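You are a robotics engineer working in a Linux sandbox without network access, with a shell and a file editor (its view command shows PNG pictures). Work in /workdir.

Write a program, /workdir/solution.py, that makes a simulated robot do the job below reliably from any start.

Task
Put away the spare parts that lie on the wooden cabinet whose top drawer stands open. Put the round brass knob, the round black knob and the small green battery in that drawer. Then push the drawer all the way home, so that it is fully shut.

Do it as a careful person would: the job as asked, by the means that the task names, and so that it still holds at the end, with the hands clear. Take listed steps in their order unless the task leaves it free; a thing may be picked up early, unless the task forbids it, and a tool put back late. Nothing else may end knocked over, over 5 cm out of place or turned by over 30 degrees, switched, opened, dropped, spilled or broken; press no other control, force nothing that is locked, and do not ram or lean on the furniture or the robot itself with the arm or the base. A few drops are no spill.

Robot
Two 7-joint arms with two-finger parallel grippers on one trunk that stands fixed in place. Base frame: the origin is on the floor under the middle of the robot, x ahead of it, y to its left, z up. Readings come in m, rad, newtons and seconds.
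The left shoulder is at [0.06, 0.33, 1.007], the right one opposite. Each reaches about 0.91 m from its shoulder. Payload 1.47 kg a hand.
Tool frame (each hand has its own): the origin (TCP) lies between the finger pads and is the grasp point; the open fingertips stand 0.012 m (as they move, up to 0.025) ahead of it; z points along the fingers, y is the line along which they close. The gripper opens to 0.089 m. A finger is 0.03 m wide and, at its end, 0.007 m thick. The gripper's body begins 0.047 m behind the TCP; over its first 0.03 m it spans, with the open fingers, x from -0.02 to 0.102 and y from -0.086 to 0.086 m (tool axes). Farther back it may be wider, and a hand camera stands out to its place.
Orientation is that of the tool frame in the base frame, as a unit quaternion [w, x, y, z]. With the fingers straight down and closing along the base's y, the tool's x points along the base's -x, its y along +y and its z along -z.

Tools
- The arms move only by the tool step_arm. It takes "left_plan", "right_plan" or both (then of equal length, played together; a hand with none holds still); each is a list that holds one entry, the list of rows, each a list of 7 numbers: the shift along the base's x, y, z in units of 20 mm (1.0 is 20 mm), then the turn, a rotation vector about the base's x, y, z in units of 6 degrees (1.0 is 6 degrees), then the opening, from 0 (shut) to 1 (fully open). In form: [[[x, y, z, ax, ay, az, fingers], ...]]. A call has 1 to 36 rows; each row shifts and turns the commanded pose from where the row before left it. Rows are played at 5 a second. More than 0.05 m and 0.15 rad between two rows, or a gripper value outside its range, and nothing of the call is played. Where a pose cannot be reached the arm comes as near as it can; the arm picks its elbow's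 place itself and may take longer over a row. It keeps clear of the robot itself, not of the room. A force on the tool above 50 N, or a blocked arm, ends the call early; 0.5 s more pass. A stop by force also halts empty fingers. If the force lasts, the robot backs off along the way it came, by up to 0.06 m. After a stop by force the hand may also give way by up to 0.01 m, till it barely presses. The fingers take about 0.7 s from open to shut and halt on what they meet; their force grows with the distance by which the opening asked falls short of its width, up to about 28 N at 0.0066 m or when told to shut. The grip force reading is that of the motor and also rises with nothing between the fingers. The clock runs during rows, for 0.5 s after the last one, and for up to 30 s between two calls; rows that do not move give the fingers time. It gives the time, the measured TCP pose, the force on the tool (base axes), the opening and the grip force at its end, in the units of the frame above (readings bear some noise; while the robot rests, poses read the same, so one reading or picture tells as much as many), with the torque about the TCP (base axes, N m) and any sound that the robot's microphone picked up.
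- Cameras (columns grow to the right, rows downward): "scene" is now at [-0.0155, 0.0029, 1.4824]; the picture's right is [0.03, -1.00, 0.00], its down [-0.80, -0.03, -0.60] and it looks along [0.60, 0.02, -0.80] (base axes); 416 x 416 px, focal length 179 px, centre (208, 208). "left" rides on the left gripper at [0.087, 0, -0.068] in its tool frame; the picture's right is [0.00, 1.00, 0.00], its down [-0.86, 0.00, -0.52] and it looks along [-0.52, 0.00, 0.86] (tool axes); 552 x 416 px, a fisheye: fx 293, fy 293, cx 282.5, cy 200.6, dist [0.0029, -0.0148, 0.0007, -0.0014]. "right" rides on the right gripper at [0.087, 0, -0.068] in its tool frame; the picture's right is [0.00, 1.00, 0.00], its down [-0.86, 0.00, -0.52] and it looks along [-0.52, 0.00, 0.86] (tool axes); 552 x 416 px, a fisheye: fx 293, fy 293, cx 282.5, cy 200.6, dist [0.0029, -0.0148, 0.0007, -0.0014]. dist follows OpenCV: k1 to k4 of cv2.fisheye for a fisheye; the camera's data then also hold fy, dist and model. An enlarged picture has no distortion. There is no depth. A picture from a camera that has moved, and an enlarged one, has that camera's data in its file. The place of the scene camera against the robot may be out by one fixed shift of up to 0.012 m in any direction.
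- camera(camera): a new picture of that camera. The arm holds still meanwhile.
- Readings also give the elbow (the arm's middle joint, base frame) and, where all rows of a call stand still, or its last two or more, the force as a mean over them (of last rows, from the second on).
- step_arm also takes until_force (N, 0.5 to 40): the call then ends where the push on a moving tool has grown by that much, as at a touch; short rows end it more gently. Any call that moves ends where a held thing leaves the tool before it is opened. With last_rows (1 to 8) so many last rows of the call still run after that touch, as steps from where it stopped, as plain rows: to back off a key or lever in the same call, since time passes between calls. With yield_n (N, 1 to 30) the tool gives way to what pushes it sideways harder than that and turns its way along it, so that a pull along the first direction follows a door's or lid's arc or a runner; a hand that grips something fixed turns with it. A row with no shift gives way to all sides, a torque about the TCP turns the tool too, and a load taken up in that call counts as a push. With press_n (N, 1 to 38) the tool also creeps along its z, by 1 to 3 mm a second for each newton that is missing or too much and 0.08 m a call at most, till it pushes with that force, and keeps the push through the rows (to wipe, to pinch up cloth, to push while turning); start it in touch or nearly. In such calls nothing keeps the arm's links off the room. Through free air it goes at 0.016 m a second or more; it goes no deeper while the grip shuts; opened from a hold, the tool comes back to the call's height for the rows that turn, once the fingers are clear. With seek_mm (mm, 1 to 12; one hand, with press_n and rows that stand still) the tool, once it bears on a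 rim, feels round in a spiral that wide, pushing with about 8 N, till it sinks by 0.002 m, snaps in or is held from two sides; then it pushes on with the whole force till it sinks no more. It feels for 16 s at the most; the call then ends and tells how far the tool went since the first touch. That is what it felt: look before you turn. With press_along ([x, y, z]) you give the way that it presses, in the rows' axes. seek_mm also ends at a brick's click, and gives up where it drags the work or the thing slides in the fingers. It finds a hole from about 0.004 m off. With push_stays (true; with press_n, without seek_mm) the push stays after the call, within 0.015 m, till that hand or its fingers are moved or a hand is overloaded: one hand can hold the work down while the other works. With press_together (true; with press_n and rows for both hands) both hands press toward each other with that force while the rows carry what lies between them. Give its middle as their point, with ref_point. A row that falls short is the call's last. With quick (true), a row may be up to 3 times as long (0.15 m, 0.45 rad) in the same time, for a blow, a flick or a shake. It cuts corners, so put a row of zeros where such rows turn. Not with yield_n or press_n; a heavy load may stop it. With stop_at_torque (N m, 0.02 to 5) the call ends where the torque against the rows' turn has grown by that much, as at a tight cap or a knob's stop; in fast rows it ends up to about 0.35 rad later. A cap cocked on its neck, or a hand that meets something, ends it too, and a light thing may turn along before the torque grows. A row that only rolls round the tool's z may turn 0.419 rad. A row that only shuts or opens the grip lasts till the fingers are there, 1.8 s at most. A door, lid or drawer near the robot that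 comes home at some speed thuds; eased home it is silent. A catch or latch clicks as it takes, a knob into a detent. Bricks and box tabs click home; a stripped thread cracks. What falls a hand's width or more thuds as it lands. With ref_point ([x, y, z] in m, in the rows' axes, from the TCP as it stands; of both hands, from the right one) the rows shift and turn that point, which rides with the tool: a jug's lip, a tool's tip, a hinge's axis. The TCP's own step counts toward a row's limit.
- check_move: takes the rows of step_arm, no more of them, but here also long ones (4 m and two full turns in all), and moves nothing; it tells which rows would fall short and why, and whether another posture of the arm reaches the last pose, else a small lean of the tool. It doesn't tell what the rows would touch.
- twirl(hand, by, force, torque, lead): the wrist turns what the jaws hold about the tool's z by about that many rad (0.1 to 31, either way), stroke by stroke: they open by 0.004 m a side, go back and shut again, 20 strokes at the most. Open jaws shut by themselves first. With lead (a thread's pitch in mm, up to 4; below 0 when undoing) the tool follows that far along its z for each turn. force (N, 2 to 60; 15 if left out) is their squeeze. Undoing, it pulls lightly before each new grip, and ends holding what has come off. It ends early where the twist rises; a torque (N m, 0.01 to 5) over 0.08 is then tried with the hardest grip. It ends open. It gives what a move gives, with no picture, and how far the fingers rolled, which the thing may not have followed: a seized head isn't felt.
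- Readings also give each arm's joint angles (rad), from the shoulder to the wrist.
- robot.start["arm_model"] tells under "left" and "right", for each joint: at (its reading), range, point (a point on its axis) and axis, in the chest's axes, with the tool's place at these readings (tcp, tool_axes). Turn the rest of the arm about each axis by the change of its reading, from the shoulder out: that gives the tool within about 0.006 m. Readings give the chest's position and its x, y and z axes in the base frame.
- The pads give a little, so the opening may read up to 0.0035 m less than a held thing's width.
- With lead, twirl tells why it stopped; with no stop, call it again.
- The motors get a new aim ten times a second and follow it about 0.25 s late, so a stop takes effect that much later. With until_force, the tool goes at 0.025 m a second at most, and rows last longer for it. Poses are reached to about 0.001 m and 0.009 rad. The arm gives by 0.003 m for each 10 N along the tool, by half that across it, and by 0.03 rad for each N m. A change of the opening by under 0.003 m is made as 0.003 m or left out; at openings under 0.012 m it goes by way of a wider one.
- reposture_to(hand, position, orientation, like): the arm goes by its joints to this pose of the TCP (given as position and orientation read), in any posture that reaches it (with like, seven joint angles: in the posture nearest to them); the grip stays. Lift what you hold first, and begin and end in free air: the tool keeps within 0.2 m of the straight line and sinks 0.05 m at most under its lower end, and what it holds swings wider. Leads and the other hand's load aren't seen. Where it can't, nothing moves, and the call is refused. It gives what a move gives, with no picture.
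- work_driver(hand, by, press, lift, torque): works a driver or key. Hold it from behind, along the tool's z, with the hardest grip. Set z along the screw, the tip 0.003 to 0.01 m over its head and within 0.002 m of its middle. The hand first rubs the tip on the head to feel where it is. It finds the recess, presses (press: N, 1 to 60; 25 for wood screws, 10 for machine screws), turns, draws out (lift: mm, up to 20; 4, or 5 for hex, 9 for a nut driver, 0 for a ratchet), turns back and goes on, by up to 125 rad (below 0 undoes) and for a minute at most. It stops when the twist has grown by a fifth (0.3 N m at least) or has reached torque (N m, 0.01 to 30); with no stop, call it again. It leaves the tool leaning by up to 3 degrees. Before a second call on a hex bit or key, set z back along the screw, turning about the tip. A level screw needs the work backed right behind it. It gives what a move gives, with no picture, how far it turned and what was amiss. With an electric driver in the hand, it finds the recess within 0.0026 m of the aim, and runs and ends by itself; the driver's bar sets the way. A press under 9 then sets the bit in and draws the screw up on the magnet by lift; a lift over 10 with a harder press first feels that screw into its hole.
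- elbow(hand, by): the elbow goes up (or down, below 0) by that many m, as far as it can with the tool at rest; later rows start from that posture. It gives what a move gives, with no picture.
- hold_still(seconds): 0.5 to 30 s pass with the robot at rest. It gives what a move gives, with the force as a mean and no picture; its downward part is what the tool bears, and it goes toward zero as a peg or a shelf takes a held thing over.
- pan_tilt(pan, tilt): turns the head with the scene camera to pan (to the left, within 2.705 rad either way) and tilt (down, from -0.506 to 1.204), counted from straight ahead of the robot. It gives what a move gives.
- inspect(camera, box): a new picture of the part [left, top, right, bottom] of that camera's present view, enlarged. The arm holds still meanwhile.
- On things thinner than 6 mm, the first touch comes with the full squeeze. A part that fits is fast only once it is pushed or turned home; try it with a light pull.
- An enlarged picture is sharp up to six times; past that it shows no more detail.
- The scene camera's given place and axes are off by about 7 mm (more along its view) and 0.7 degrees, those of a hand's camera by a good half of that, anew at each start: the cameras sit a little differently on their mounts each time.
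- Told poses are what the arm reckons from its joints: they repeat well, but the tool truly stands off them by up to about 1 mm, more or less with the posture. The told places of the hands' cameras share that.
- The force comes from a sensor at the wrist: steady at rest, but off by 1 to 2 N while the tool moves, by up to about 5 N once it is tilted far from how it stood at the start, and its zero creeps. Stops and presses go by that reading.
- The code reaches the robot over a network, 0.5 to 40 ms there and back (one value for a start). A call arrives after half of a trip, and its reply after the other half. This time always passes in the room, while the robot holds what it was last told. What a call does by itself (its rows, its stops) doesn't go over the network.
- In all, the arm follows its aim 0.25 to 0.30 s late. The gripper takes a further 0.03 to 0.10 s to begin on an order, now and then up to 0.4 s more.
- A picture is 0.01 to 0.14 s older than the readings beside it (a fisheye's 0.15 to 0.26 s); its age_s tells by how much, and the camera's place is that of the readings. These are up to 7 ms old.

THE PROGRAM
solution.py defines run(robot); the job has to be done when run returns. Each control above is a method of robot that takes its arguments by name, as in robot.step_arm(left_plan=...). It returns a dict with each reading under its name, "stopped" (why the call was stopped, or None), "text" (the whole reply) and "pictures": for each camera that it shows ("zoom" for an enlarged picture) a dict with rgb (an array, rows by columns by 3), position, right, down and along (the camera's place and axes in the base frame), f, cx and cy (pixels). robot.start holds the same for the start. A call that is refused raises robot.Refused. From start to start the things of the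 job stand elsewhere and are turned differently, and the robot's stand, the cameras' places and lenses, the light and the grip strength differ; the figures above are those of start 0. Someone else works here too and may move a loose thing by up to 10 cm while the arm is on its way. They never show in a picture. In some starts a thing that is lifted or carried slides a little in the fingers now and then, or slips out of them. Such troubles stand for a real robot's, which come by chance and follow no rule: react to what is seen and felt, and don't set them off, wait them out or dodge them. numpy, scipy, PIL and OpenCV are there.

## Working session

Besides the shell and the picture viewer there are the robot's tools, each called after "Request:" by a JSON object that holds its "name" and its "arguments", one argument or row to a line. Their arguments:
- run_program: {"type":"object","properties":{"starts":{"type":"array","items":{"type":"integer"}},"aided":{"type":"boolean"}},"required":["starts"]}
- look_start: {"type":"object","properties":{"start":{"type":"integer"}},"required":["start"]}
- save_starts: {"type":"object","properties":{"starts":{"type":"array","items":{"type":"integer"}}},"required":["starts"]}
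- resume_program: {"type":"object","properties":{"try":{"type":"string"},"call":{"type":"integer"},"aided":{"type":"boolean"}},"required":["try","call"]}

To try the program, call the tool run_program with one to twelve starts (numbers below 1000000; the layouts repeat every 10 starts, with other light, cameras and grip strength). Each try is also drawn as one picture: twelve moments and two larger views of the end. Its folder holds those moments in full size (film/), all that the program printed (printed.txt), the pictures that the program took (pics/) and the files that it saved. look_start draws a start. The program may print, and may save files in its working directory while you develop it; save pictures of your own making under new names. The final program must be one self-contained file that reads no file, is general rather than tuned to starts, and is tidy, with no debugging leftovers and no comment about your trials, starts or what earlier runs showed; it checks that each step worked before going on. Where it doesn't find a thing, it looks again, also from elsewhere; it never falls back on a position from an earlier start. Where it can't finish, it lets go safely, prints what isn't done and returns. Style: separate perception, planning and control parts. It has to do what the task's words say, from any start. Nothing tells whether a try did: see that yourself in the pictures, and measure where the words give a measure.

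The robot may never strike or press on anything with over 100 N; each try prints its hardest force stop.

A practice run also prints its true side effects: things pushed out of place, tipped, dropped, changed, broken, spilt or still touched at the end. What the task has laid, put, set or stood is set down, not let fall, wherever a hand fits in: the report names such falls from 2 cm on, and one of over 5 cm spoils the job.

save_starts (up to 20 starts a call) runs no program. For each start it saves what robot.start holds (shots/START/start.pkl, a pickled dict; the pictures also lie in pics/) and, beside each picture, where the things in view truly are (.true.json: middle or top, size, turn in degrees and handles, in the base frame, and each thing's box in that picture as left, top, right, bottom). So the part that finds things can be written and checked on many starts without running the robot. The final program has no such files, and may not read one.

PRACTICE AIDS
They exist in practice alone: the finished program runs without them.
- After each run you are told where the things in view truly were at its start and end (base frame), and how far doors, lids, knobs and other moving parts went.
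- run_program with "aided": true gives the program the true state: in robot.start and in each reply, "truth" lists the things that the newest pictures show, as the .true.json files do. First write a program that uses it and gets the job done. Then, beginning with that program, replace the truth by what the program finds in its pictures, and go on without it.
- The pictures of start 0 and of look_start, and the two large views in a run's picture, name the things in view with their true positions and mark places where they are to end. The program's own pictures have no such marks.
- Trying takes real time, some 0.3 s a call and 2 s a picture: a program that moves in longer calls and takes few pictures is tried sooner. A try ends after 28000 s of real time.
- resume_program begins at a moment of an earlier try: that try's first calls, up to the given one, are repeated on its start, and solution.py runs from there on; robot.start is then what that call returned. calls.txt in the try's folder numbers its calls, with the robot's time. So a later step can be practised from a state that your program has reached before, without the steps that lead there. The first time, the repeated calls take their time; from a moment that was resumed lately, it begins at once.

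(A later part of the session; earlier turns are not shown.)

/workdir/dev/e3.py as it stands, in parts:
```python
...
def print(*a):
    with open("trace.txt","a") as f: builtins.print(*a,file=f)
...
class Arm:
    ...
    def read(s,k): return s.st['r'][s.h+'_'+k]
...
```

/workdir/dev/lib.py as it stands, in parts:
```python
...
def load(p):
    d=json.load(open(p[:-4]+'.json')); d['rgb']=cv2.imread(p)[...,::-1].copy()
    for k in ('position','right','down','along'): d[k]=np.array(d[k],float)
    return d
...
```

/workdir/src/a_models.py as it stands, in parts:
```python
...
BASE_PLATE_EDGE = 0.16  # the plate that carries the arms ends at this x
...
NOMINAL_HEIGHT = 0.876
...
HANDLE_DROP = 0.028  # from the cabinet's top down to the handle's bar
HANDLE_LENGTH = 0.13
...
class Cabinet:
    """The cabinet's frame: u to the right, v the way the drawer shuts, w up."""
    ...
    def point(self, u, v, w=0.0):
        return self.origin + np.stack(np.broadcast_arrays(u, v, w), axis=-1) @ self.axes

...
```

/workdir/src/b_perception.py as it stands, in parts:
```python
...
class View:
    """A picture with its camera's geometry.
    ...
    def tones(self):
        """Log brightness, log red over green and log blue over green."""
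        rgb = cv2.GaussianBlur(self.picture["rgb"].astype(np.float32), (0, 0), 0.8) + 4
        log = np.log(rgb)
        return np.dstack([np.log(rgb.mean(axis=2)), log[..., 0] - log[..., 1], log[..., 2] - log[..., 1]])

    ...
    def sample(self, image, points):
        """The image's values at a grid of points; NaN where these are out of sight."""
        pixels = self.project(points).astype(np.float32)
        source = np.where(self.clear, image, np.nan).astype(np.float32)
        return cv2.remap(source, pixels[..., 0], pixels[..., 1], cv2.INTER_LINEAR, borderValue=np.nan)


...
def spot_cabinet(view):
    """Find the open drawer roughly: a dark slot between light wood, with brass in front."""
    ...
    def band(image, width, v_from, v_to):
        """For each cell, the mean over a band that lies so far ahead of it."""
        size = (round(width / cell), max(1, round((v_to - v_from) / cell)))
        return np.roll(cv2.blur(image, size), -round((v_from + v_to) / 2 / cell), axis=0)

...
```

```bash
cd /workdir && cat src/b_perception.py
```

```text
# =============================================================================
# Perception
# =============================================================================


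class HandState(NamedTuple):
    position: np.ndarray
    axes: np.ndarray
    opening: float


class View:
    """A picture with its camera's geometry.

    For a hand camera, `hand` tells where the fingers are, and `mount_shift`
    corrects the camera's place (in tool axes).
    """

    def __init__(self, picture, hand=None, mount_shift=None):
        self.picture = picture
        self.hand = hand
        self.shape = picture["rgb"].shape[:2]
        self.axes = np.array([picture["right"], picture["down"], picture["along"]], float)
        self.position = np.array(picture["position"], float)
        if mount_shift is not None:
            self.position += hand.axes @ mount_shift
        self.centre = np.array([picture["cx"], picture["cy"]], float)
        self.focal = np.array([picture["f"], picture.get("fy", picture["f"])], float)
        self.fisheye = picture.get("model") == "fisheye"

    def _distortion(self, angle):
        return np.polyval([*self.picture["dist"][::-1], 1.0], angle**2)

    def project(self, points):
        seen = (points - self.position) @ self.axes.T
        if self.fisheye:
            radius = np.maximum(np.hypot(seen[..., 0], seen[..., 1]), 1e-9)
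            angle = np.minimum(np.arctan2(radius, seen[..., 2]), 1.4)
            scale = angle * self._distortion(angle) / radius
        else:
            scale = 1 / np.maximum(seen[..., 2], 1e-3)
        return self.centre + self.focal * seen[..., :2] * scale[..., None]

    def rays(self, pixels):
        flat = (np.asarray(pixels, float) - self.centre) / self.focal
        radius = np.maximum(np.linalg.norm(flat, axis=-1, keepdims=True), 1e-9)
        angle = radius if self.fisheye else np.arctan(radius)
        if self.fisheye:
            for _ in range(4):
                angle = radius / self._distortion(angle)
        return np.concatenate([flat / radius * np.sin(angle), np.cos(angle)], axis=-1) @ self.axes

    @cached_property
    def all_rays(self):
        return self.rays(np.stack(np.indices(self.shape)[::-1], axis=-1))

    def on_level(self, z, pixels=None):
        """Where the rays of these pixels (of all, by default) meet the height z."""
        rays = self.all_rays if pixels is None else self.rays(pixels)
        return self.position + rays * (z - self.position[2]) / np.minimum(rays[..., 2:], -1e-6)

    def pixels_per_metre(self, point):
        return self.focal[0] / np.linalg.norm(point - self.position)

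    @cached_property
    def tones(self):
        """Log brightness, log red over green and log blue over green."""
        rgb = cv2.GaussianBlur(self.picture["rgb"].astype(np.float32), (0, 0), 0.8) + 4
        log = np.log(rgb)
        return np.dstack([np.log(rgb.mean(axis=2)), log[..., 0] - log[..., 1], log[..., 2] - log[..., 1]])

    @cached_property
    def clear(self):
        """The pixels that show the room, not the hand itself or the lens's dark rim."""
        if self.hand is None:
            return np.ones(self.shape, bool)
        clear = (self.all_rays @ self.axes[2] > np.cos(0.97)).astype(np.uint8)
        for solid in hand_solids(self.hand.opening):
            outline = self.project(self.hand.position + solid @ self.hand.axes.T)
            cv2.fillConvexPoly(clear, cv2.convexHull(np.round(outline).astype(np.int32)), 0)
        return clear.astype(bool)

    def sample(self, image, points):
        """The image's values at a grid of points; NaN where these are out of sight."""
        pixels = self.project(points).astype(np.float32)
        source = np.where(self.clear, image, np.nan).astype(np.float32)
        return cv2.remap(source, pixels[..., 0], pixels[..., 1], cv2.INTER_LINEAR, borderValue=np.nan)


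def hand_solids(opening):
    """Convex solids, in tool axes, that enclose what the hand's camera sees of the hand."""
    tip, pad = fingertip_reach(opening), opening / 2 - 0.002

    def slab(half_x, y_from, y_to, z):
        return [[x, y, z] for x in (-half_x, half_x) for y in np.linspace(y_from, y_to, 4)]

    end = slab(0.017, pad, pad + 0.012, tip + 0.002) + slab(0.019, pad, pad + 0.022, tip - 0.035)
    links = slab(0.017, pad, pad + 0.042, tip - 0.04) + slab(0.02, 0.005, 0.09, -0.055)
    body = slab(0.024, -0.06, 0.06, -0.043) + slab(0.04, -0.06, 0.06, -0.09)
    fingers = [np.array(solid) * [1, side, 1] for solid in (end, links) for side in (-1, 1)]
    return [*fingers, np.array(body)]


def mount_shift_from_fingertips(view):
    """How far the hand camera sits from its told place, or None if the tips don't show clearly."""
    hand = view.hand
    half_span = hand.opening / 2 + 0.0035
    middle = np.array([0.0135, 0.0, fingertip_reach(hand.opening) - 0.001])
    pixels = []
    for side in (-1, 1):
        tip = hand.position + hand.axes @ (middle + [0, side * half_span, 0])
        column, row = np.round(view.project(tip)).astype(int)
        left, top = column - 32, row - 30
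        box = view.tones[top : top + 62, left : left + 64, 0]
        dark = box < np.median(box[:8]) - 0.4
        first = int(np.argmax(dark.sum(axis=1) >= 7))
        rows, columns = np.nonzero(dark[first : first + 8])
        if first < 6 or dark[: first - 3].any() or len(rows) < 70 or np.ptp(columns) > 24:
            return None
        pixels.append([left + columns.mean(), top + first])
    rays = view.rays(pixels) @ hand.axes
    tips = rays * 2 * half_span / (rays[1, 1] - rays[0, 1])
    shift = middle - tips.mean(axis=0) - (view.position - hand.position) @ hand.axes
    plausible = abs(pixels[0][1] - pixels[1][1]) <= 4 and np.linalg.norm(shift) < 0.015
    return shift if plausible else None


# ---- The cabinet ------------------------------------------------------------


def spot_cabinet(view):
    """Find the open drawer roughly: a dark slot between light wood, with brass in front."""
    cell = 0.005
    steps = np.arange(-0.7, 0.7, cell)
    u, v = np.meshgrid(steps, steps)
    blue = view.tones[..., 2]
    brass = np.clip((cv2.blur(blue, (11, 11)) - blue) / 0.2, 0, 1)

    def band(image, width, v_from, v_to):
        """For each cell, the mean over a band that lies so far ahead of it."""
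        size = (round(width / cell), max(1, round((v_to - v_from) / cell)))
        return np.roll(cv2.blur(image, size), -round((v_from + v_to) / 2 / cell), axis=0)

    best_score, best = 0.45, None
    for yaw in np.radians(np.arange(-90, 91, 3)):
        frame = Cabinet(np.array([0.55, 0.0, NOMINAL_HEIGHT]), yaw, 0.0)
        light = view.sample(view.tones[..., 0], frame.point(u, v))
        unseen = band(np.isnan(light).astype(np.float32), 0.5, -0.2, 0.1) > 0.01
        light = np.nan_to_num(light)
        shine = np.nan_to_num(view.sample(brass, frame.point(u, v, -HANDLE_DROP)))
        top = band(light, 0.44, 0.0, 0.04)
        for gap in np.arange(0.08, 0.25, 0.01):
            slot = band(light, 0.44, -gap, -0.01)
            front = band(light, 0.44, -gap - 0.02, -gap)
            handle = band(shine, HANDLE_LENGTH, -gap - 0.07, -gap - 0.045)
            contrast = np.minimum(np.minimum(top, front) - slot - np.abs(top - front) / 2, 1.2)
            score = np.where(unseen, 0, contrast * np.minimum(0.3 + 3 * handle, 1.5))
            at = np.unravel_index(np.argmax(score), score.shape)
            if score[at] > best_score:
                best_score, best = score[at], Cabinet(frame.point(u[at], v[at]), yaw, gap)
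    return best


def trace_edge(view, cabinet, near_v, sign):
    """Fit v = offset + slope * u to the edge where brightness rises (+1) or falls (-1) along v."""
    us, vs = np.arange(-0.2, 0.2, 0.002), near_v + np.arange(-0.05, 0.05, 0.0005)
    light = view.sample(view.tones[..., 0], cabinet.point(*np.meshgrid(us, vs)))
    rise = np.nan_to_num(sign * (light[8:] - light[:-8]))
    sharp = rise.max(axis=0) > 0.25
    if sharp.sum() < 50:
        return None
    us, vs = us[sharp], vs[4:-4][rise.argmax(axis=0)][sharp]
    half = len(us) // 2
    slopes = (vs[half : 2 * half] - vs[:half]) / (us[half : 2 * half] - us[:half])
    misses = np.abs(vs - vs[:half, None] - slopes[:, None] * (us - us[:half, None]))
    on_line = misses[np.argmax((misses < 0.0015).sum(axis=1))] < 0.0015
    if on_line.sum() < 50:
        return None
    slope, offset = np.polyfit(us[on_line], vs[on_line], 1)
    return offset, slope


def trace_handle(view, cabinet):
    """The middle (u, v) of the handle's bar, or None."""
    cell = 0.001
    us = np.arange(-0.16, 0.16, cell)
    vs = cabinet.local(cabinet.handle)[1] + np.arange(-0.06, 0.06, cell)
    blue = view.sample(view.tones[..., 2], cabinet.point(*np.meshgrid(us, vs), -HANDLE_DROP))
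    brass = (blue < top_surface(view, cabinet).reference[2] - 0.3).astype(np.uint8)
    brass = cv2.morphologyEx(brass, cv2.MORPH_CLOSE, np.ones((5, 5), np.uint8))
    count, labels, stats, _ = cv2.connectedComponentsWithStats(brass)
    fitting = [k for k in range(1, count) if abs(stats[k, 2] * cell / HANDLE_LENGTH - 1) < 0.2]
    if not fitting:
        return None
    label = max(fitting, key=lambda k: stats[k, 4])
    left, length = stats[label, 0], stats[label, 2]
    bar_rows = np.nonzero(labels[:, left + length // 4 : left + 3 * length // 4] == label)[0]
    return us[left] + (length - 1) * cell / 2, vs[0] + np.median(bar_rows) * cell


def measure_cabinet(edge_view, front_view, rough):
    """Refine the cabinet from views over the top's edge and over the drawer's front."""
    edge = trace_edge(edge_view, rough, 0.0, +1)
    if edge is None:
        return None
    cabinet = Cabinet(rough.point(0, edge[0]), rough.yaw + np.arctan(edge[1]), rough.gap)
    gap = measure_gap(front_view, cabinet)
    bar = None if gap is None else trace_handle(front_view, replace(cabinet, gap=gap))
    if bar is None or not 0.03 < -bar[1] - gap < 0.09:
        return None
    return Cabinet(cabinet.point(bar[0], 0), cabinet.yaw, gap, -bar[1] - gap)


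def measure_gap(view, cabinet):
    """How far the drawer stands open, from a view over its front; None if that doesn't show."""
    front = trace_edge(view, cabinet, -cabinet.gap, -1)
    return None if front is None or abs(front[1]) > 0.04 else -front[0]


# ---- The parts --------------------------------------------------------------


class Surface:
    """What a view shows of a level wooden surface, with colours measured against that wood."""

    def __init__(self, view, height, region, shaded=False):
        self.view, self.height, self.shaded = view, height, shaded
        self.region = region & view.clear
        wood = view.tones[self.region] if self.region.sum() > 500 else view.tones[view.clear]
        self.reference = np.median(wood, axis=0)

    @cached_property
    def colours(self):
        light, red, blue = np.moveaxis(self.view.tones - self.reference, -1, 0)
        green, brass = red < -0.22, (blue < -0.25) & (red > -0.15) & (red < 0.35)
        other = red > 0.35
        if self.shaded:
            dark = cv2.GaussianBlur(light + 3 * (red - blue), (0, 0), 1.5) < -0.7
        else:
            dark = light < -0.68
        black = dark & ~cv2.dilate((green | brass | other).astype(np.uint8), np.ones((5, 5))).astype(bool)
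        masks = {"green": green, "brass": brass, "black": black, "other": other}
        return {name: mask & self.region for name, mask in masks.items()}

    def clutter(self, without=None):
        """Points on everything that lies here, but for the part `without`."""
        masks = [m for name, m in self.colours.items() if without is None or name != without.colour]
        mask = cv2.morphologyEx(np.any(masks, axis=0).astype(np.uint8), cv2.MORPH_OPEN, np.ones((3, 3)))
        points = self.view.on_level(self.height + 0.01, np.argwhere(mask)[:, ::-1])
        return np.unique(np.round(points / 0.002), axis=0) * 0.002

    def find(self, part):
        """The best fit of the part's shape to a patch of its colour, or None."""
        mask = cv2.morphologyEx(self.colours[part.colour].astype(np.uint8), cv2.MORPH_CLOSE, np.ones((3, 3)))
        evidence = np.where(mask > 0, 1.0, np.where(self.region, -1.0, 0.0)).astype(np.float32)
        _, _, stats, centres = cv2.connectedComponentsWithStats(mask)
        fits = []
        for label in 1 + np.argsort(-stats[1:, 4])[:8]:
            point = self.view.on_level(self.height + 0.015, centres[label])
            area = stats[label, 4] / self.view.pixels_per_metre(point) ** 2
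            if 1.5e-4 < area < 3.5e-3:
                fits.append(self._fit(evidence, part, point - 0.015 * UP))
        best = max(fits, key=lambda fit: fit.quality, default=None)
        return best if best is not None and best.quality > 0.45 else None

    def _fit(self, evidence, part, near):
        def best(guesses):
            return max((self._slide(evidence, guess) for guess in guesses), key=lambda fit: fit[0])

        fits = []
        for stance in part.stances:
            yaws = np.arange(0, stance.period or 1e-3, np.radians(15))
            _, rough = best(Sighting(stance, near, yaw) for yaw in yaws)
            turns = np.radians(np.arange(-10, 11, 2)) if stance.period else [0.0]
            fits.append(best(rough._replace(yaw=rough.yaw + turn) for turn in turns))
        return max(fits, key=lambda fit: fit[0])[1]

    def _slide(self, evidence, guess):
        """Slide the guess's silhouette to where it covers the most evidence: (score, sighting)."""
        view = self.view
        turn = Rotation.from_rotvec(guess.yaw * UP).as_matrix()
        outlines = [view.project(guess.position + piece @ turn.T) for piece in guess.stance.pieces]
        middle = guess.position + guess.stance.grip_height * UP
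        scale = view.pixels_per_metre(middle)
        play, rim = int(0.015 * scale) + 2, int(0.004 * scale) + 2
        corner = np.floor(np.vstack(outlines).min(axis=0)) - rim
        size = (np.ceil(np.vstack(outlines).max(axis=0)) + rim - corner).astype(int)
        shape = np.zeros(size[::-1] * 4, np.uint8)
        for outline in outlines:
            fine = np.round((outline - corner) * 4 + 1.5).astype(np.int32)
            cv2.fillConvexPoly(shape, cv2.convexHull(fine), 255)
        shape = cv2.resize(shape, tuple(size), interpolation=cv2.INTER_AREA).astype(np.float32) / 255
        to_window = np.float32([[1, 0, play - corner[0]], [0, 1, play - corner[1]]])
        window = cv2.warpAffine(evidence, to_window, tuple(size + 2 * play))
        _, score, _, (x, y) = cv2.minMaxLoc(cv2.matchTemplate(window, shape, cv2.TM_CCORR))
        found = window[y : y + size[1], x : x + size[0]] > 0
        overlap = (shape * found).sum()
        quality = overlap / (shape.sum() + found.sum() - overlap)
        moved = view.on_level(middle[2], view.project(middle) + [x - play, y - play])
        return score, guess._replace(position=guess.position + moved - middle, quality=quality)


def top_surface(view, cabinet, margin=0.004):
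    u, v, _ = np.moveaxis(cabinet.local(view.on_level(cabinet.height)), -1, 0)
    across = (u > margin - CABINET_HALF_WIDTH) & (u < CABINET_HALF_WIDTH + NEIGHBOUR_STRIP)
    return Surface(view, cabinet.height, across & (v > margin) & (v < TOP_DEPTH - margin))


def drawer_surface(view, cabinet):
    region = np.ones(view.shape, bool)
    for drop in (0.0, 0.03):
        u, v, _ = np.moveaxis(cabinet.local(view.on_level(cabinet.height - drop)), -1, 0)
        region &= (np.abs(u) < DRAWER_HALF_WIDTH - 0.005) & (v > 0.003 - cabinet.gap) & (v < -0.003)
    return Surface(view, cabinet.height - DRAWER_DEPTH, region, shaded=True)


def has_stayed(before, after, tolerance=0.006):
    """Whether two sightings show the part lying in the same way at the same place."""
    if after is None or after.stance is not before.stance:
        return False
    turned = abs(wrap(after.yaw - before.yaw, before.stance.period)) if before.stance.period else 0.0
    return np.linalg.norm(after.position - before.position) < tolerance and turned < np.radians(12)
```

```bash
cd /workdir && cat dev/e3.py; cat dev/t_coarse.py; cat dev/lib.py; cat dev/show.py; cat dev/mont.py
```

```text
import numpy as np, pickle
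from collections import namedtuple
from scipy.spatial.transform import Rotation
UP=np.array([0,0,1.0])
import builtins
def print(*a):
    with open("trace.txt","a") as f: builtins.print(*a,file=f)
def heading(y): return np.array([np.cos(y),np.sin(y),0.0])
class Pose(namedtuple('Pose','position yaw tilt')):
    @property
    def axes(s):
        x=heading(s.yaw)*np.cos(s.tilt)+UP*np.sin(s.tilt); z=heading(s.yaw)*np.sin(s.tilt)-UP*np.cos(s.tilt)
        return np.stack([x,np.cross(z,x),z],1)
SH={'left':np.array([0.06,0.33,1.007]),'right':np.array([0.06,-0.33,1.007])}
def stretch(h,p):
    z=p.axes[:,2]; w=p.position-0.247*z-SH[h]; a=w@z
    return np.hypot(np.linalg.norm(w-a*z)-0.076,a)
def cam_pose(c,yaw,tilt):
    p=Pose(np.zeros(3),yaw,tilt); return Pose(c-p.axes@[0.087,0,-0.068],yaw,tilt)
class Arm:
    def __init__(s,robot,h,st): s.robot=robot; s.h=h; s.st=st; s.g=1.0
    def read(s,k): return s.st['r'][s.h+'_'+k]
    def R(s): q=s.read('orientation'); return Rotation.from_quat([*q[1:],q[0]]).as_matrix()
    def pose(s):
        R=s.R(); y=R[:,1]; yaw=np.arctan2(y[0],-y[1]); return Pose(np.array(s.read('position')),yaw,np.arctan2(R[2,0],-R[2,2]))
    def rows(s,way,step):
        a=s.pose(); p,R=a.position,s.R(); rows=[]
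        for b in way:
            n=int(np.ceil(max(1e-6,np.linalg.norm(b.position-a.position)/step,np.hypot(b.yaw-a.yaw,b.tilt-a.tilt)/0.13)))
            for k in range(1,n+1):
                m=Pose(*[x+(y-x)*k/n for x,y in zip(a,b)])
                rows.append([*map(float,(m.position-p)/0.02),*map(float,Rotation.from_matrix(m.axes@R.T).as_rotvec()/np.radians(6)),s.g]); p,R=m.position,m.axes
            a=b
        return rows
    def move(s,*way,w=None,step=0.03,tag='',**k):
        if w is not None: s.g=float(min(1,w/0.0888))
        rows=s.rows(way,step)
        for i in range(0,len(rows),36):
            s.st['r']=r=s.robot.step_arm(**{s.h+'_plan':[rows[i:i+36]]},**k)
            if r['stopped']: break
        print(tag,s.h,r['clock'],np.round(way[-1].position,3),'err',np.round(1000*(s.pose().position-way[-1].position)),(r['stopped'] or '')[:110],'F',s.read('force'),'w',s.read('width'),'q',np.round(s.read('joint angles'),1),'ez',s.read('elbow')[2],r.get('sound',''))
        return r['stopped']
    def park(s):
        sg=1 if s.h=='left' else -1
        p=Pose(np.array([0.33,sg*0.55,1.12]),sg*0.68,0); q=Rotation.from_matrix(p.axes).as_quat()
        s.st['r']=s.robot.reposture_to(hand=s.h,position=p.position.tolist(),orientation=[float(q[3]),*map(float,q[:3])],like=[-0.68,-0.42,0,2.0,0,1.55,0])
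        print('park',s.h,s.st['r']['clock'],s.read('joint angles'),s.st['r']['stopped'])
def run(robot):
    st={'r':robot.start}; A={h:Arm(robot,h,st) for h in SH}; log=[]; T={}
    def shot(tag,cam,box=None):
        r=robot.inspect(camera=cam,box=box) if box else robot.camera(camera=cam)
        for t in r['truth']: T[t['name']]=t
        pic=r['pictures']['zoom' if box else cam]
        log.append(dict(tag=tag,cam=cam,pic=pic,truth=dict(T),read={k:v for k,v in st['r'].items() if k.startswith(('left','right'))}))
        pickle.dump(log,open('log.pkl','wb'))
    for h in A: A[h].park()
    st['r']=robot.pan_tilt(pan=0.15,tilt=0.8)
    shot('scene','scene'); shot('zoom','scene',[108,120,308,320])
    H=np.array(T['bar drawer cabinet top drawer']['handles'][0]); V=heading(np.pi/4); U=heading(-np.pi/4); O=H+0.1775*V; O[2]=0.876
    def P(u,v,z): return O+u*U+v*V+z*UP
    R=A['right']; d=np.radians
    R.move(cam_pose(P(0,-0.15,0.25),d(45),d(31)),tag='view1'); shot('front','right')
    R.move(cam_pose(P(0,0.02,0.25),d(45),d(31)),tag='view2'); shot('edge','right')
    corner=P(-0.303,-0.1375,0)[0]; pull=min(0.06,(corner-0.165)/0.7071); gap=0.1175+pull; print('pull',pull)
    R.move(Pose(P(0,-0.1775,0.04),d(-45),0),w=0.035,tag='overh'); shot('handle','right')
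    R.move(Pose(P(0,-0.1775,-0.021),d(-45),0),until_force=5)
    R.move(R.pose(),w=0)
    R.move(Pose(P(0,-0.1775-pull,-0.021),d(-45),0),until_force=30,step=0.004,tag='pull')
    R.move(R.pose(),w=0.035)
    R.move(Pose(P(0,-0.1775-pull,0.08),d(-45),0))
    slots={'left':[-0.17,-0.08,0.01],'right':[0.10,0.01,-0.08]}; last=R
    for name in ['black knob','cabinet knob','fresh battery']:
      for attempt in range(4):
        c=np.array(T[name]['centre']); h=min(SH,key=lambda h:np.linalg.norm(SH[h]-c)); a=A[h]
        if a is not last:
            last.move(last.pose()._replace(position=last.pose().position*[1,1,0]+[0,0,1.05])); last.park(); last=a
        rad=np.arctan2(*(c-SH[h])[1::-1])
        a.move(cam_pose(c*[1,1,0]+[0,0,0.876+0.21],rad,d(28)),w=0.0888,tag='look'); shot('look '+name,h)
        c=np.array(T[name]['centre']); yaw=rad
        if 'batt' in name: yaw=rad+(d(T[name]['yaw'])-rad+np.pi/2)%np.pi-np.pi/2
        for tilt in d([0,10,20,30,40]):
            hz=0.0245*np.cos(tilt)+0.015*np.sin(tilt)+0.004; cz=0.009 if 'batt' in name else 0.024
            g=Pose(c*[1,1,0]+[0,0,0.876+hz]-heading(yaw)*np.tan(tilt)*(hz-cz),yaw,tilt)
            pre=g._replace(position=g.position-0.05*g.axes[:,2]); up=g._replace(position=g.position+0.04*UP)
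            if max(stretch(h,x) for x in (g,pre,up))<0.63: break
        a.move(pre,w=0.06,tag='pre'); shot('pre '+name,h)
        if np.linalg.norm(np.array(T[name]['centre'])-c)>0.004: print('MOVED',name,c,T[name]['centre']); continue
        a.move(g,until_force=4,tag='down'); shot('at '+name,h)
        if np.linalg.norm(np.array(T[name]['centre'])-c)>0.004: print('MOVED2',name,c,T[name]['centre']); a.move(pre); continue
        a.move(g,w=0,tag='grip'); w=a.read('width')
        u=slots[h][0]
        s=a.move(up,Pose(P(u,0.03,0.07),d(-20),0),tag='carry'); shot('held '+name,h)
        if not s: s=a.move(Pose(P(u,-gap/2,0.07),d(-20),0),Pose(P(u,-gap/2,-0.01),d(-20),0),tag='over')
        if not s: s=a.move(Pose(P(u,-gap/2,-0.14),d(-20),0),until_force=4,step=0.004,tag='lower'); 
        if a.read('width')<0.01 or (s and 'force' not in s):
            print('LOST',name,s); a.move(a.pose()._replace(position=a.pose().position*[1,1,0]+[0,0,0.98]),until_force=5); shot('lost '+name,h); shot('lostzoom','scene',[108,120,308,320]); print(T[name])
            if T[name]['centre'][2]>0.85: continue
            break
        for k in slots: slots[k]=[x for x in slots[k] if x!=u]
        a.move(a.pose(),w=a.read('width')+0.01,tag='open'); shot('released '+name,h)
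        a.move(Pose(P(u,-gap/2,-0.03),d(-20),0),until_force=5,tag='out')
        a.move(Pose(P(u,-gap/2,0.07),d(-20),0),tag='out2'); shot('above '+name,h)
        break
    if last is not R: last.move(last.pose()._replace(position=last.pose().position*[1,1,0]+[0,0,1.05])); last.park()
    R.move(cam_pose(P(0,-0.10,0.25),d(45),d(31)),w=0.0888,tag='inside'); shot('inside','right')
    v=-0.1775-pull-0.035
    R.move(Pose(P(0,v,0.04),d(-45),0),w=0)
    R.move(Pose(P(0,v,-0.02),d(-45),0),until_force=5)
    R.move(Pose(P(0,-0.055,-0.02),d(-45),0),until_force=20,step=0.005,tag='push'); print((R.pose().position-O)@V,st['r']['text'][-200:])
    R.move(Pose(P(0,-0.11,-0.02),d(-45),0),Pose(P(0,-0.11,0.06),d(-45),0))
    R.move(cam_pose(P(0,-0.03,0.2),d(45),d(31)),w=0.0888); shot('shut','right')
    R.park(); shot('endzoom','scene',[108,120,308,320])
import sys,pickle,glob,json,time
exec(open('src/a_models.py').read()+open('src/b_perception.py').read().replace('    return best\n\n\ndef trace_edge','    global SC; SC=best_score\n    return best\n\n\ndef trace_edge'))
def rep(tag,pic,H):
    t=time.time(); c=spot_cabinet(View(pic)); O=np.array(H)+0.1775*heading(np.pi/4); O[2]=0.876; T=Cabinet(O,np.pi/4,0.12)
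    print(tag,None if c is None else (np.round(1000*T.local(c.origin))[:2],round(np.degrees(c.yaw)),round(c.gap,3)),round(float(SC),2),round(time.time()-t,1))
for run in sorted(glob.glob('runs/00[56]_*')):
    L=pickle.load(open(run+'/log.pkl','rb')); rep(run,L[0]['pic'],L[0]['truth']['bar drawer cabinet top drawer']['handles'][0])
for i in range(20):
    s=pickle.load(open(f'shots/{i}/start.pkl','rb')); H=[t for t in json.load(open(f'shots/{i}/pics/000_scene.true.json'))['things'] if 'top drawer' in t['name']][0]['handles'][0]
    rep(i,s['pictures']['scene'],H)
import pickle,json,numpy as np,cv2,glob
def load(p):
    d=json.load(open(p[:-4]+'.json')); d['rgb']=cv2.imread(p)[...,::-1].copy()
    for k in ('position','right','down','along'): d[k]=np.array(d[k],float)
    return d
def project(c,P):
    P=np.asarray(P,float); R=np.array([c['right'],c['down'],c['along']])
    q=(P-c['position'])@R.T
    if c.get('model')=='fisheye':
        r=np.hypot(q[...,0],q[...,1]); th=np.arctan2(r,q[...,2]); k=c['dist']; t2=th*th
        td=th*(1+t2*(k[0]+t2*(k[1]+t2*(k[2]+t2*k[3])))); s=td/np.maximum(r,1e-9)
        return np.stack([c['cx']+c['f']*q[...,0]*s,c['cy']+c['fy']*q[...,1]*s],-1)
    return np.stack([c['cx']+c['f']*q[...,0]/q[...,2],c['cy']+c.get('fy',c['f'])*q[...,1]/q[...,2]],-1)
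def ray(c,uv):
    uv=np.asarray(uv,float); x=(uv[...,0]-c['cx'])/c['f']; y=(uv[...,1]-c['cy'])/c.get('fy',c['f'])
    if c.get('model')=='fisheye':
        td=np.hypot(x,y); th=td.copy(); k=c['dist']
        for _ in range(20):
            t2=th*th; th=td/(1+t2*(k[0]+t2*(k[1]+t2*(k[2]+t2*k[3]))))
        s=np.sin(th)/np.maximum(td,1e-9); d=np.stack([x*s,y*s,np.cos(th)],-1)
    else:
        d=np.stack([x,y,np.ones_like(x)],-1); d/=np.linalg.norm(d,axis=-1,keepdims=True)
    return d@np.array([c['right'],c['down'],c['along']])
def ortho(c,o,ex,ey,ur,vr,res=0.001):
    u=np.arange(ur[0],ur[1],res); v=np.arange(vr[0],vr[1],res)
    P=np.asarray(o)+u[None,:,None]*np.asarray(ex)+v[:,None,None]*np.asarray(ey)
    uv=project(c,P).astype(np.float32)
    return cv2.remap(c['rgb'],uv[...,0]-0.5,uv[...,1]-0.5,cv2.INTER_CUBIC)
def tri(cs,uvs):
    A=np.zeros((3,3));b=np.zeros(3)
    for c,uv in zip(cs,uvs):
        d=ray(c,uv);M=np.eye(3)-np.outer(d,d);A+=M;b+=M@c['position']
    return np.linalg.solve(A,b)
import pickle,sys,cv2,numpy as np
# usage: show.py width ncols crop spec...   spec = run:tagprefix
w=int(sys.argv[1]); n=int(sys.argv[2]); crop=eval(sys.argv[3]); out=[]
for spec in sys.argv[4:]:
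    run,tags=spec.split(':'); L=pickle.load(open(f'runs/{run}/log.pkl','rb'))
    for i,e in enumerate(L):
        if any((str(i)==t if t.isdigit() else e['tag'].startswith(t)) for t in tags.split(',')):
            im=e['pic']['rgb'][...,::-1]
            if crop: im=im[crop[1]:crop[3],crop[0]:crop[2]]
            s=w/im.shape[1]; im=cv2.resize(im,None,fx=s,fy=s,interpolation=cv2.INTER_AREA if s<1 else cv2.INTER_CUBIC)
            cv2.putText(im,f"{run[-3:]} {i} {e['tag']}",(3,12),0,0.4,(0,255,255),1); out.append(im)
h=max(o.shape[0] for o in out); out=[np.pad(o,((0,h-o.shape[0]),(0,w-o.shape[1]),(0,0))) for o in out]
while len(out)%n: out.append(np.zeros_like(out[0]))
cv2.imwrite('dev/o.png',np.vstack([np.hstack(out[i:i+n]) for i in range(0,len(out),n)]))
import cv2,glob,sys,numpy as np
w=int(sys.argv[1]); n=int(sys.argv[2]); ims=[]
for f in sys.argv[3:]:
    im=cv2.imread(f); s=w/max(im.shape[:2]); im=cv2.resize(im,None,fx=s,fy=s,interpolation=cv2.INTER_AREA if s<1 else cv2.INTER_CUBIC); ims.append((im,f))
h=max(i.shape[0] for i,_ in ims); out=[]
for im,f in ims:
    c=np.zeros((h,w,3),np.uint8); c[:im.shape[0],:im.shape[1]]=im[:h,:w]; p=f.split('/'); cv2.putText(c,(p[1] if len(p)>2 else '')+' '+p[-1][:-4],(3,14),0,0.45,(0,255,255),1); out.append(c)
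while len(out)%n: out.append(np.zeros_like(out[0]))
cv2.imwrite('dev/o.png',np.vstack([np.hstack(out[i:i+n]) for i in range(0,len(out),n)]))
```

```bash
cd /workdir && python3 dev/t_coarse.py
```

```text
runs/005_start0 (array([-9.,  0.]), 45, np.float64(0.11)) 1.1 1.8
runs/005_start3 (array([ -74., -753.]), 63, np.float64(0.08)) 1.3 1.8
runs/006_start1 (array([ 1., -4.]), 45, np.float64(0.11)) 0.97 1.6
runs/006_start2 (array([-19.,   6.]), 45, np.float64(0.12)) 1.12 1.5
runs/006_start4 (array([-4., -4.]), 45, np.float64(0.11)) 1.3 1.5
runs/006_start5 (array([ 140., -674.]), 72, np.float64(0.08)) 1.27 1.5
runs/006_start6 (array([ 16., -10.]), 45, np.float64(0.11)) 0.95 1.5
runs/006_start7 (array([  0., -18.]), 42, np.float64(0.11)) 1.26 1.5
runs/006_start8 (array([ 6., -5.]), 45, np.float64(0.11)) 1.01 1.5
runs/006_start9 (array([  -4., -641.]), 66, np.float64(0.08)) 1.46 1.3
0 (array([-4.,  0.]), 45, np.float64(0.11)) 1.18 1.5
1 (array([  -5., -696.]), 63, np.float64(0.08)) 1.04 1.6
2 (array([ 123., -683.]), 72, np.float64(0.08)) 1.23 1.5
3 (array([ 6., 10.]), 45, np.float64(0.11)) 0.94 1.5
4 (array([-4., -4.]), 45, np.float64(0.11)) 1.26 1.6
5 (array([ 136., -676.]), 72, np.float64(0.08)) 1.24 1.6
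6 (array([ 11., -10.]), 45, np.float64(0.11)) 1.04 1.5
7 (array([ -4., -14.]), 45, np.float64(0.11)) 1.3 1.5
8 (array([ 6., -5.]), 45, np.float64(0.11)) 0.98 1.5
9 (array([11., -9.]), 45, np.float64(0.11)) 1.17 1.6
10 (array([  6., -25.]), 45, np.float64(0.11)) 1.05 1.5
11 (array([16.,  1.]), 45, np.float64(0.11)) 1.2 1.4
12 (array([11.,  1.]), 45, np.float64(0.11)) 1.11 1.5
13 (array([16.,  0.]), 45, np.float64(0.12)) 1.11 1.5
14 (array([-844., -369.]), 24, np.float64(0.08)) 1.06 1.5
15 (array([ 1., -9.]), 45, np.float64(0.11)) 1.18 1.5
16 (array([-4.,  0.]), 45, np.float64(0.11)) 0.9 1.5
17 (array([6., 1.]), 42, np.float64(0.11)) 0.87 1.5
18 (array([ 1., -5.]), 45, np.float64(0.11)) 1.12 1.5
19 (array([ 461., -690.]), 36, np.float64(0.08)) 0.86 1.6
```

```bash
cd /workdir && python3 dev/show.py 416 3 None 005_start0:scene,zoom 006_start9:scene,zoom 006_start8:scene,zoom
```

```text
(no output)
```

View /workdir/dev/o.png

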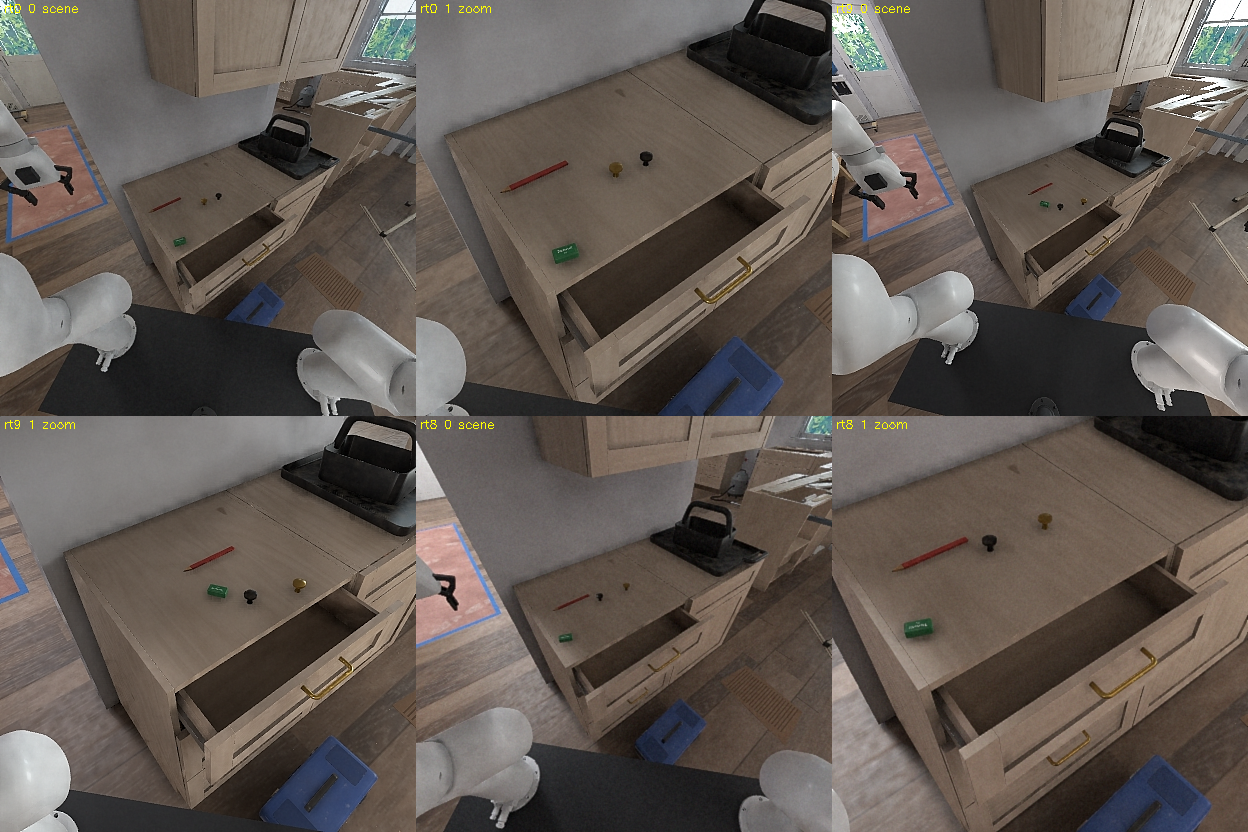

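```bash
cd /workdir && python3 - <<'EOF'
import re
s=open('src/b_perception.py').read()
old=s[s.index('    best_score, best = 0.45, None'):s.index('def trace_edge')]
new='''    best_score, best = 0.45, None
    for yaw in np.radians(np.arange(-90, 91, 3)):
        frame = Cabinet(np.array([0.55, 0.0, NOMINAL_HEIGHT]), yaw, 0.0)
        grid = frame.point(u, v)
        light = view.sample(view.tones[..., 0], grid)
        excluded = np.isnan(light) | (grid[..., 0] < BASE_PLATE_EDGE - 0.03)
        excluded = band(excluded.astype(np.float32), 0.5, -0.13, 0.1) > 0.02
        light = np.nan_to_num(light)
        shine = np.nan_to_num(view.sample(brass, frame.point(u, v, -HANDLE_DROP)))
        top = band(light, 0.44, 0.0, 0.04)
        unevenness = np.sqrt(np.abs(band(light**2, 0.44, 0.02, 0.25) - band(light, 0.44, 0.02, 0.25) ** 2))
        for gap in np.arange(0.08, 0.25, 0.01):
            slot = band(light, 0.44, -gap, -0.01)
            front = band(light, 0.44, -gap - 0.02, -gap)
            handle = band(shine, HANDLE_LENGTH, -gap - 0.07, -gap - 0.045)
            contrast = np.minimum(np.minimum(top, front) - slot - np.abs(top - front) / 2, 1.2)
            score = np.where(excluded, 0, contrast * np.minimum(0.3 + 3 * handle, 1.5) - unevenness)
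            at = np.unravel_index(np.argmax(score), score.shape)
            if score[at] > best_score:
                best_score, best = score[at], Cabinet(frame.point(u[at], v[at]), yaw, gap)
    return best


'''
s=s.replace(old,new)
open('src/b_perception.py','w').write(s)
EOF
python3 dev/t_coarse.py
```

```text
runs/005_start0 (array([-9.,  0.]), 45, np.float64(0.11)) 0.97 1.7
runs/005_start3 (array([-2.,  7.]), 48, np.float64(0.11)) 0.8 1.7
runs/006_start1 (array([ 1., -4.]), 45, np.float64(0.11)) 0.85 1.5
runs/006_start2 (array([-19.,   6.]), 45, np.float64(0.12)) 0.95 1.5
runs/006_start4 (array([-4., -4.]), 45, np.float64(0.11)) 1.15 1.5
runs/006_start5 (array([ 6., -4.]), 45, np.float64(0.11)) 0.92 1.5
runs/006_start6 (array([ 16., -10.]), 45, np.float64(0.11)) 0.87 1.5
runs/006_start7 (array([  0., -18.]), 42, np.float64(0.11)) 1.19 1.5
runs/006_start8 (array([ 6., -5.]), 45, np.float64(0.11)) 0.94 1.5
runs/006_start9 (array([  6., -14.]), 45, np.float64(0.11)) 0.92 1.5
0 (array([-4.,  0.]), 45, np.float64(0.11)) 1.05 1.5
1 (array([-8., -6.]), 48, np.float64(0.11)) 0.73 1.5
2 (array([-24.,  -2.]), 48, np.float64(0.11)) 0.92 1.5
3 (array([ 6., 10.]), 45, np.float64(0.11)) 0.61 1.5
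4 (array([-4., -4.]), 45, np.float64(0.11)) 1.11 1.5
5 (array([ 6., -4.]), 45, np.float64(0.11)) 0.82 1.5
6 (array([ 11., -10.]), 45, np.float64(0.11)) 0.9 1.5
7 (array([ -4., -14.]), 45, np.float64(0.11)) 1.02 1.4
8 (array([ 351., -521.]), 57, np.float64(0.2)) 0.79 1.3
9 (array([11., -9.]), 45, np.float64(0.11)) 0.9 1.5
10 (array([  6., -25.]), 45, np.float64(0.11)) 0.94 1.5
11 (array([16.,  1.]), 45, np.float64(0.11)) 1.07 1.5
12 (array([11.,  1.]), 45, np.float64(0.11)) 0.96 1.5
13 (array([16.,  0.]), 45, np.float64(0.12)) 0.99 1.5
14 (array([-24.,  -2.]), 48, np.float64(0.11)) 0.65 1.5
15 (array([ 1., -9.]), 45, np.float64(0.11)) 0.81 1.5
16 (array([ 590., -516.]), 36, np.float64(0.24)) 0.64 1.5
17 (array([ 706., -479.]), 45, np.float64(0.23)) 1.0 1.5
18 (array([ 1., -5.]), 45, np.float64(0.11)) 0.9 1.5
19 (array([ 481., -562.]), 36, np.float64(0.22)) 0.64 1.3
```

```bash
cd /workdir && cat > dev/t_c2.py <<'EOF'
import sys,pickle,glob,json,time
exec(open('src/a_models.py').read()+open('src/b_perception.py').read())
def stats(view,c):
    def m(img,u0,u1,v0,v1,w=0):
        s=view.sample(img,c.point(*np.meshgrid(np.arange(u0,u1,0.005),np.arange(v0,v1,0.005)),w)); return np.nanmean(s),np.nanstd(s)
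    blue = view.tones[..., 2]
    brass = np.clip((cv2.blur(blue, (11, 11)) - blue) / 0.2, 0, 1)
    out=[]
    for (v0,v1) in ((0.0,0.04),(0.02,0.25),(-c.gap,-0.01),(-c.gap-0.02,-c.gap)):
        out.append(np.round([m(view.tones[...,k],-0.22,0.22,v0,v1)[0] for k in range(3)]+[m(view.tones[...,0],-0.22,0.22,v0,v1)[1]],2).tolist())
    out.append(round(float(m(brass,-0.065,0.065,-c.gap-0.07,-c.gap-0.045,-HANDLE_DROP)[0]),2))
    return out
for i in (0,1,3,8,14,16,17,19):
    s=pickle.load(open(f'shots/{i}/start.pkl','rb')); v=View(s['pictures']['scene']); c=spot_cabinet(v); print(i,np.round(c.origin,2),stats(v,c))
for run in sorted(glob.glob('runs/00[56]_*')):
    L=pickle.load(open(run+'/log.pkl','rb')); v=View(L[0]['pic']); c=spot_cabinet(v); print(run[-3:],np.round(c.origin,2),stats(v,c))
EOF
python3 dev/t_c2.py; python3 dev/mont.py 416 3 shots/8/pics/000_scene.png shots/17/pics/000_scene.png shots/3/pics/000_scene.png
```

```text
0 [ 0.5  -0.02  0.88] [[4.519999980926514, 0.11999999731779099, -0.12999999523162842, 0.05999999865889549], [4.449999809265137, 0.11999999731779099, -0.14000000059604645, 0.12999999523162842], [3.690000057220459, 0.20000000298023224, -0.20999999344348907, 0.20999999344348907], [4.510000228881836, 0.11999999731779099, -0.12999999523162842, 0.17000000178813934], 0.32]
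1 [0.52 0.02 0.88] [[4.670000076293945, 0.20000000298023224, -0.1899999976158142, 0.14000000059604645], [4.659999847412109, 0.20000000298023224, -0.1899999976158142, 0.18000000715255737], [3.9600000381469727, 0.25, -0.23999999463558197, 0.3199999928474426], [4.739999771118164, 0.20000000298023224, -0.18000000715255737, 0.20999999344348907], 0.29]
3 [0.62 0.02 0.88] [[4.440000057220459, 0.10000000149011612, -0.10999999940395355, 0.27000001072883606], [4.349999904632568, 0.09000000357627869, -0.10000000149011612, 0.33000001311302185], [3.6700000762939453, 0.1599999964237213, -0.1599999964237213, 0.25999999046325684], [4.489999771118164, 0.10999999940395355, -0.10999999940395355, 0.1899999976158142], 0.28]
8 [ 0.45 -0.57  0.88] [[4.360000133514404, 0.14000000059604645, -0.10999999940395355, 0.14000000059604645], [4.289999961853027, 0.18000000715255737, -0.15000000596046448, 0.09000000357627869], [4.510000228881836, 0.12999999523162842, -0.10000000149011612, 0.07999999821186066], [nan, nan, nan, nan], nan]
14 [0.52 0.03 0.88] [[4.420000076293945, 0.10999999940395355, -0.10000000149011612, 0.25999999046325684], [4.340000152587891, 0.09000000357627869, -0.10000000149011612, 0.3199999928474426], [3.6700000762939453, 0.1899999976158142, -0.18000000715255737, 0.23999999463558197], [4.429999828338623, 0.11999999731779099, -0.10000000149011612, 0.3400000035762787], 0.28]
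16 [ 0.55 -0.8   0.88] [[4.739999771118164, 0.11999999731779099, -0.05999999865889549, 0.10999999940395355], [4.590000152587891, 0.15000000596046448, -0.09000000357627869, 0.1599999964237213], [4.909999847412109, 0.10999999940395355, -0.05999999865889549, 0.09000000357627869], [nan, nan, nan, nan], nan]
17 [ 0.69 -0.82  0.88] [[4.659999847412109, 0.05999999865889549, -0.07000000029802322, 0.25], [4.599999904632568, 0.07999999821186066, -0.07999999821186066, 0.10999999940395355], [4.75, 0.05000000074505806, -0.05000000074505806, 0.20000000298023224], [nan, nan, nan, nan], nan]
19 [ 0.48 -0.79  0.88] [[4.639999866485596, 0.07999999821186066, -0.05999999865889549, 0.09000000357627869], [4.489999771118164, 0.10000000149011612, -0.07999999821186066, 0.15000000596046448], [4.769999980926514, 0.09000000357627869, -0.07000000029802322, 0.07999999821186066], [4.929999828338623, 0.11999999731779099, -0.11999999731779099, 0.009999999776482582], nan]
rt0 [ 0.49 -0.01  0.88] [[4.5, 0.11999999731779099, -0.12999999523162842, 0.07000000029802322], [4.440000057220459, 0.11999999731779099, -0.14000000059604645, 0.12999999523162842], [3.6700000762939453, 0.20000000298023224, -0.20999999344348907, 0.1899999976158142], [4.489999771118164, 0.11999999731779099, -0.12999999523162842, 0.17000000178813934], 0.3]
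rt3 [0.61 0.02 0.88] [[4.480000019073486, 0.10999999940395355, -0.11999999731779099, 0.14000000059604645], [4.440000057220459, 0.10999999940395355, -0.10999999940395355, 0.10000000149011612], [3.75, 0.18000000715255737, -0.18000000715255737, 0.20000000298023224], [4.46999979019165, 0.10999999940395355, -0.10999999940395355, 0.23999999463558197], 0.26]
rt1 [0.53 0.01 0.88] [[4.710000038146973, 0.1899999976158142, -0.1899999976158142, 0.07000000029802322], [4.679999828338623, 0.20000000298023224, -0.1899999976158142, 0.11999999731779099], [3.9600000381469727, 0.27000001072883606, -0.25999999046325684, 0.23000000417232513], [4.639999866485596, 0.20000000298023224, -0.18000000715255737, 0.20999999344348907], 0.34]
rt2 [0.53 0.03 0.88] [[4.360000133514404, 0.10999999940395355, -0.14000000059604645, 0.029999999329447746], [4.300000190734863, 0.10000000149011612, -0.15000000596046448, 0.17000000178813934], [3.559999942779541, 0.1899999976158142, -0.2199999988079071, 0.25], [4.289999961853027, 0.12999999523162842, -0.14000000059604645, 0.3400000035762787], 0.35]
rt4 [0.53 0.01 0.88] [[4.789999961853027, 0.14000000059604645, -0.14000000059604645, 0.07999999821186066], [4.710000038146973, 0.12999999523162842, -0.14000000059604645, 0.15000000596046448], [3.9200000762939453, 0.2199999988079071, -0.2199999988079071, 0.1599999964237213], [4.789999961853027, 0.12999999523162842, -0.12999999523162842, 0.18000000715255737], 0.33]
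rt5 [0.54 0.01 0.88] [[4.5, 0.12999999523162842, -0.14000000059604645, 0.09000000357627869], [4.429999828338623, 0.11999999731779099, -0.15000000596046448, 0.10999999940395355], [3.700000047683716, 0.20000000298023224, -0.2199999988079071, 0.18000000715255737], [4.429999828338623, 0.12999999523162842, -0.14000000059604645, 0.23000000417232513], 0.33]
rt6 [ 0.5  -0.04  0.88] [[4.869999885559082, 0.20000000298023224, -0.20999999344348907, 0.10999999940395355], [4.849999904632568, 0.1899999976158142, -0.20999999344348907, 0.07999999821186066], [4.050000190734863, 0.25999999046325684, -0.27000001072883606, 0.17000000178813934], [4.849999904632568, 0.1899999976158142, -0.20000000298023224, 0.2199999988079071], 0.25]
rt7 [0.52 0.   0.88] [[4.5, 0.1899999976158142, -0.1899999976158142, 0.20000000298023224], [4.489999771118164, 0.18000000715255737, -0.18000000715255737, 0.07000000029802322], [3.6500000953674316, 0.27000001072883606, -0.27000001072883606, 0.20999999344348907], [4.5, 0.1899999976158142, -0.18000000715255737, 0.30000001192092896], 0.33]
rt8 [0.57 0.04 0.88] [[4.449999809265137, 0.15000000596046448, -0.14000000059604645, 0.07000000029802322], [4.429999828338623, 0.15000000596046448, -0.14000000059604645, 0.07000000029802322], [3.690000057220459, 0.23000000417232513, -0.20999999344348907, 0.23000000417232513], [4.429999828338623, 0.15000000596046448, -0.14000000059604645, 0.2199999988079071], 0.31]
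rt9 [ 0.53 -0.07  0.88] [[4.550000190734863, 0.12999999523162842, -0.12999999523162842, 0.09000000357627869], [4.46999979019165, 0.10999999940395355, -0.14000000059604645, 0.12999999523162842], [3.7200000286102295, 0.2199999988079071, -0.2199999988079071, 0.18000000715255737], [4.630000114440918, 0.11999999731779099, -0.11999999731779099, 0.15000000596046448], 0.28]/workdir/dev/t_c2.py:5: RuntimeWarning: Mean of empty slice
  s=view.sample(img,c.point(*np.meshgrid(np.arange(u0,u1,0.005),np.arange(v0,v1,0.005)),w)); return np.nanmean(s),np.nanstd(s)
numpy/lib/_nanfunctions_impl.py:2015: RuntimeWarning: Degrees of freedom <= 0 for slice.
  var = nanvar(a, axis=axis, dtype=dtype, out=out, ddof=ddof,
```

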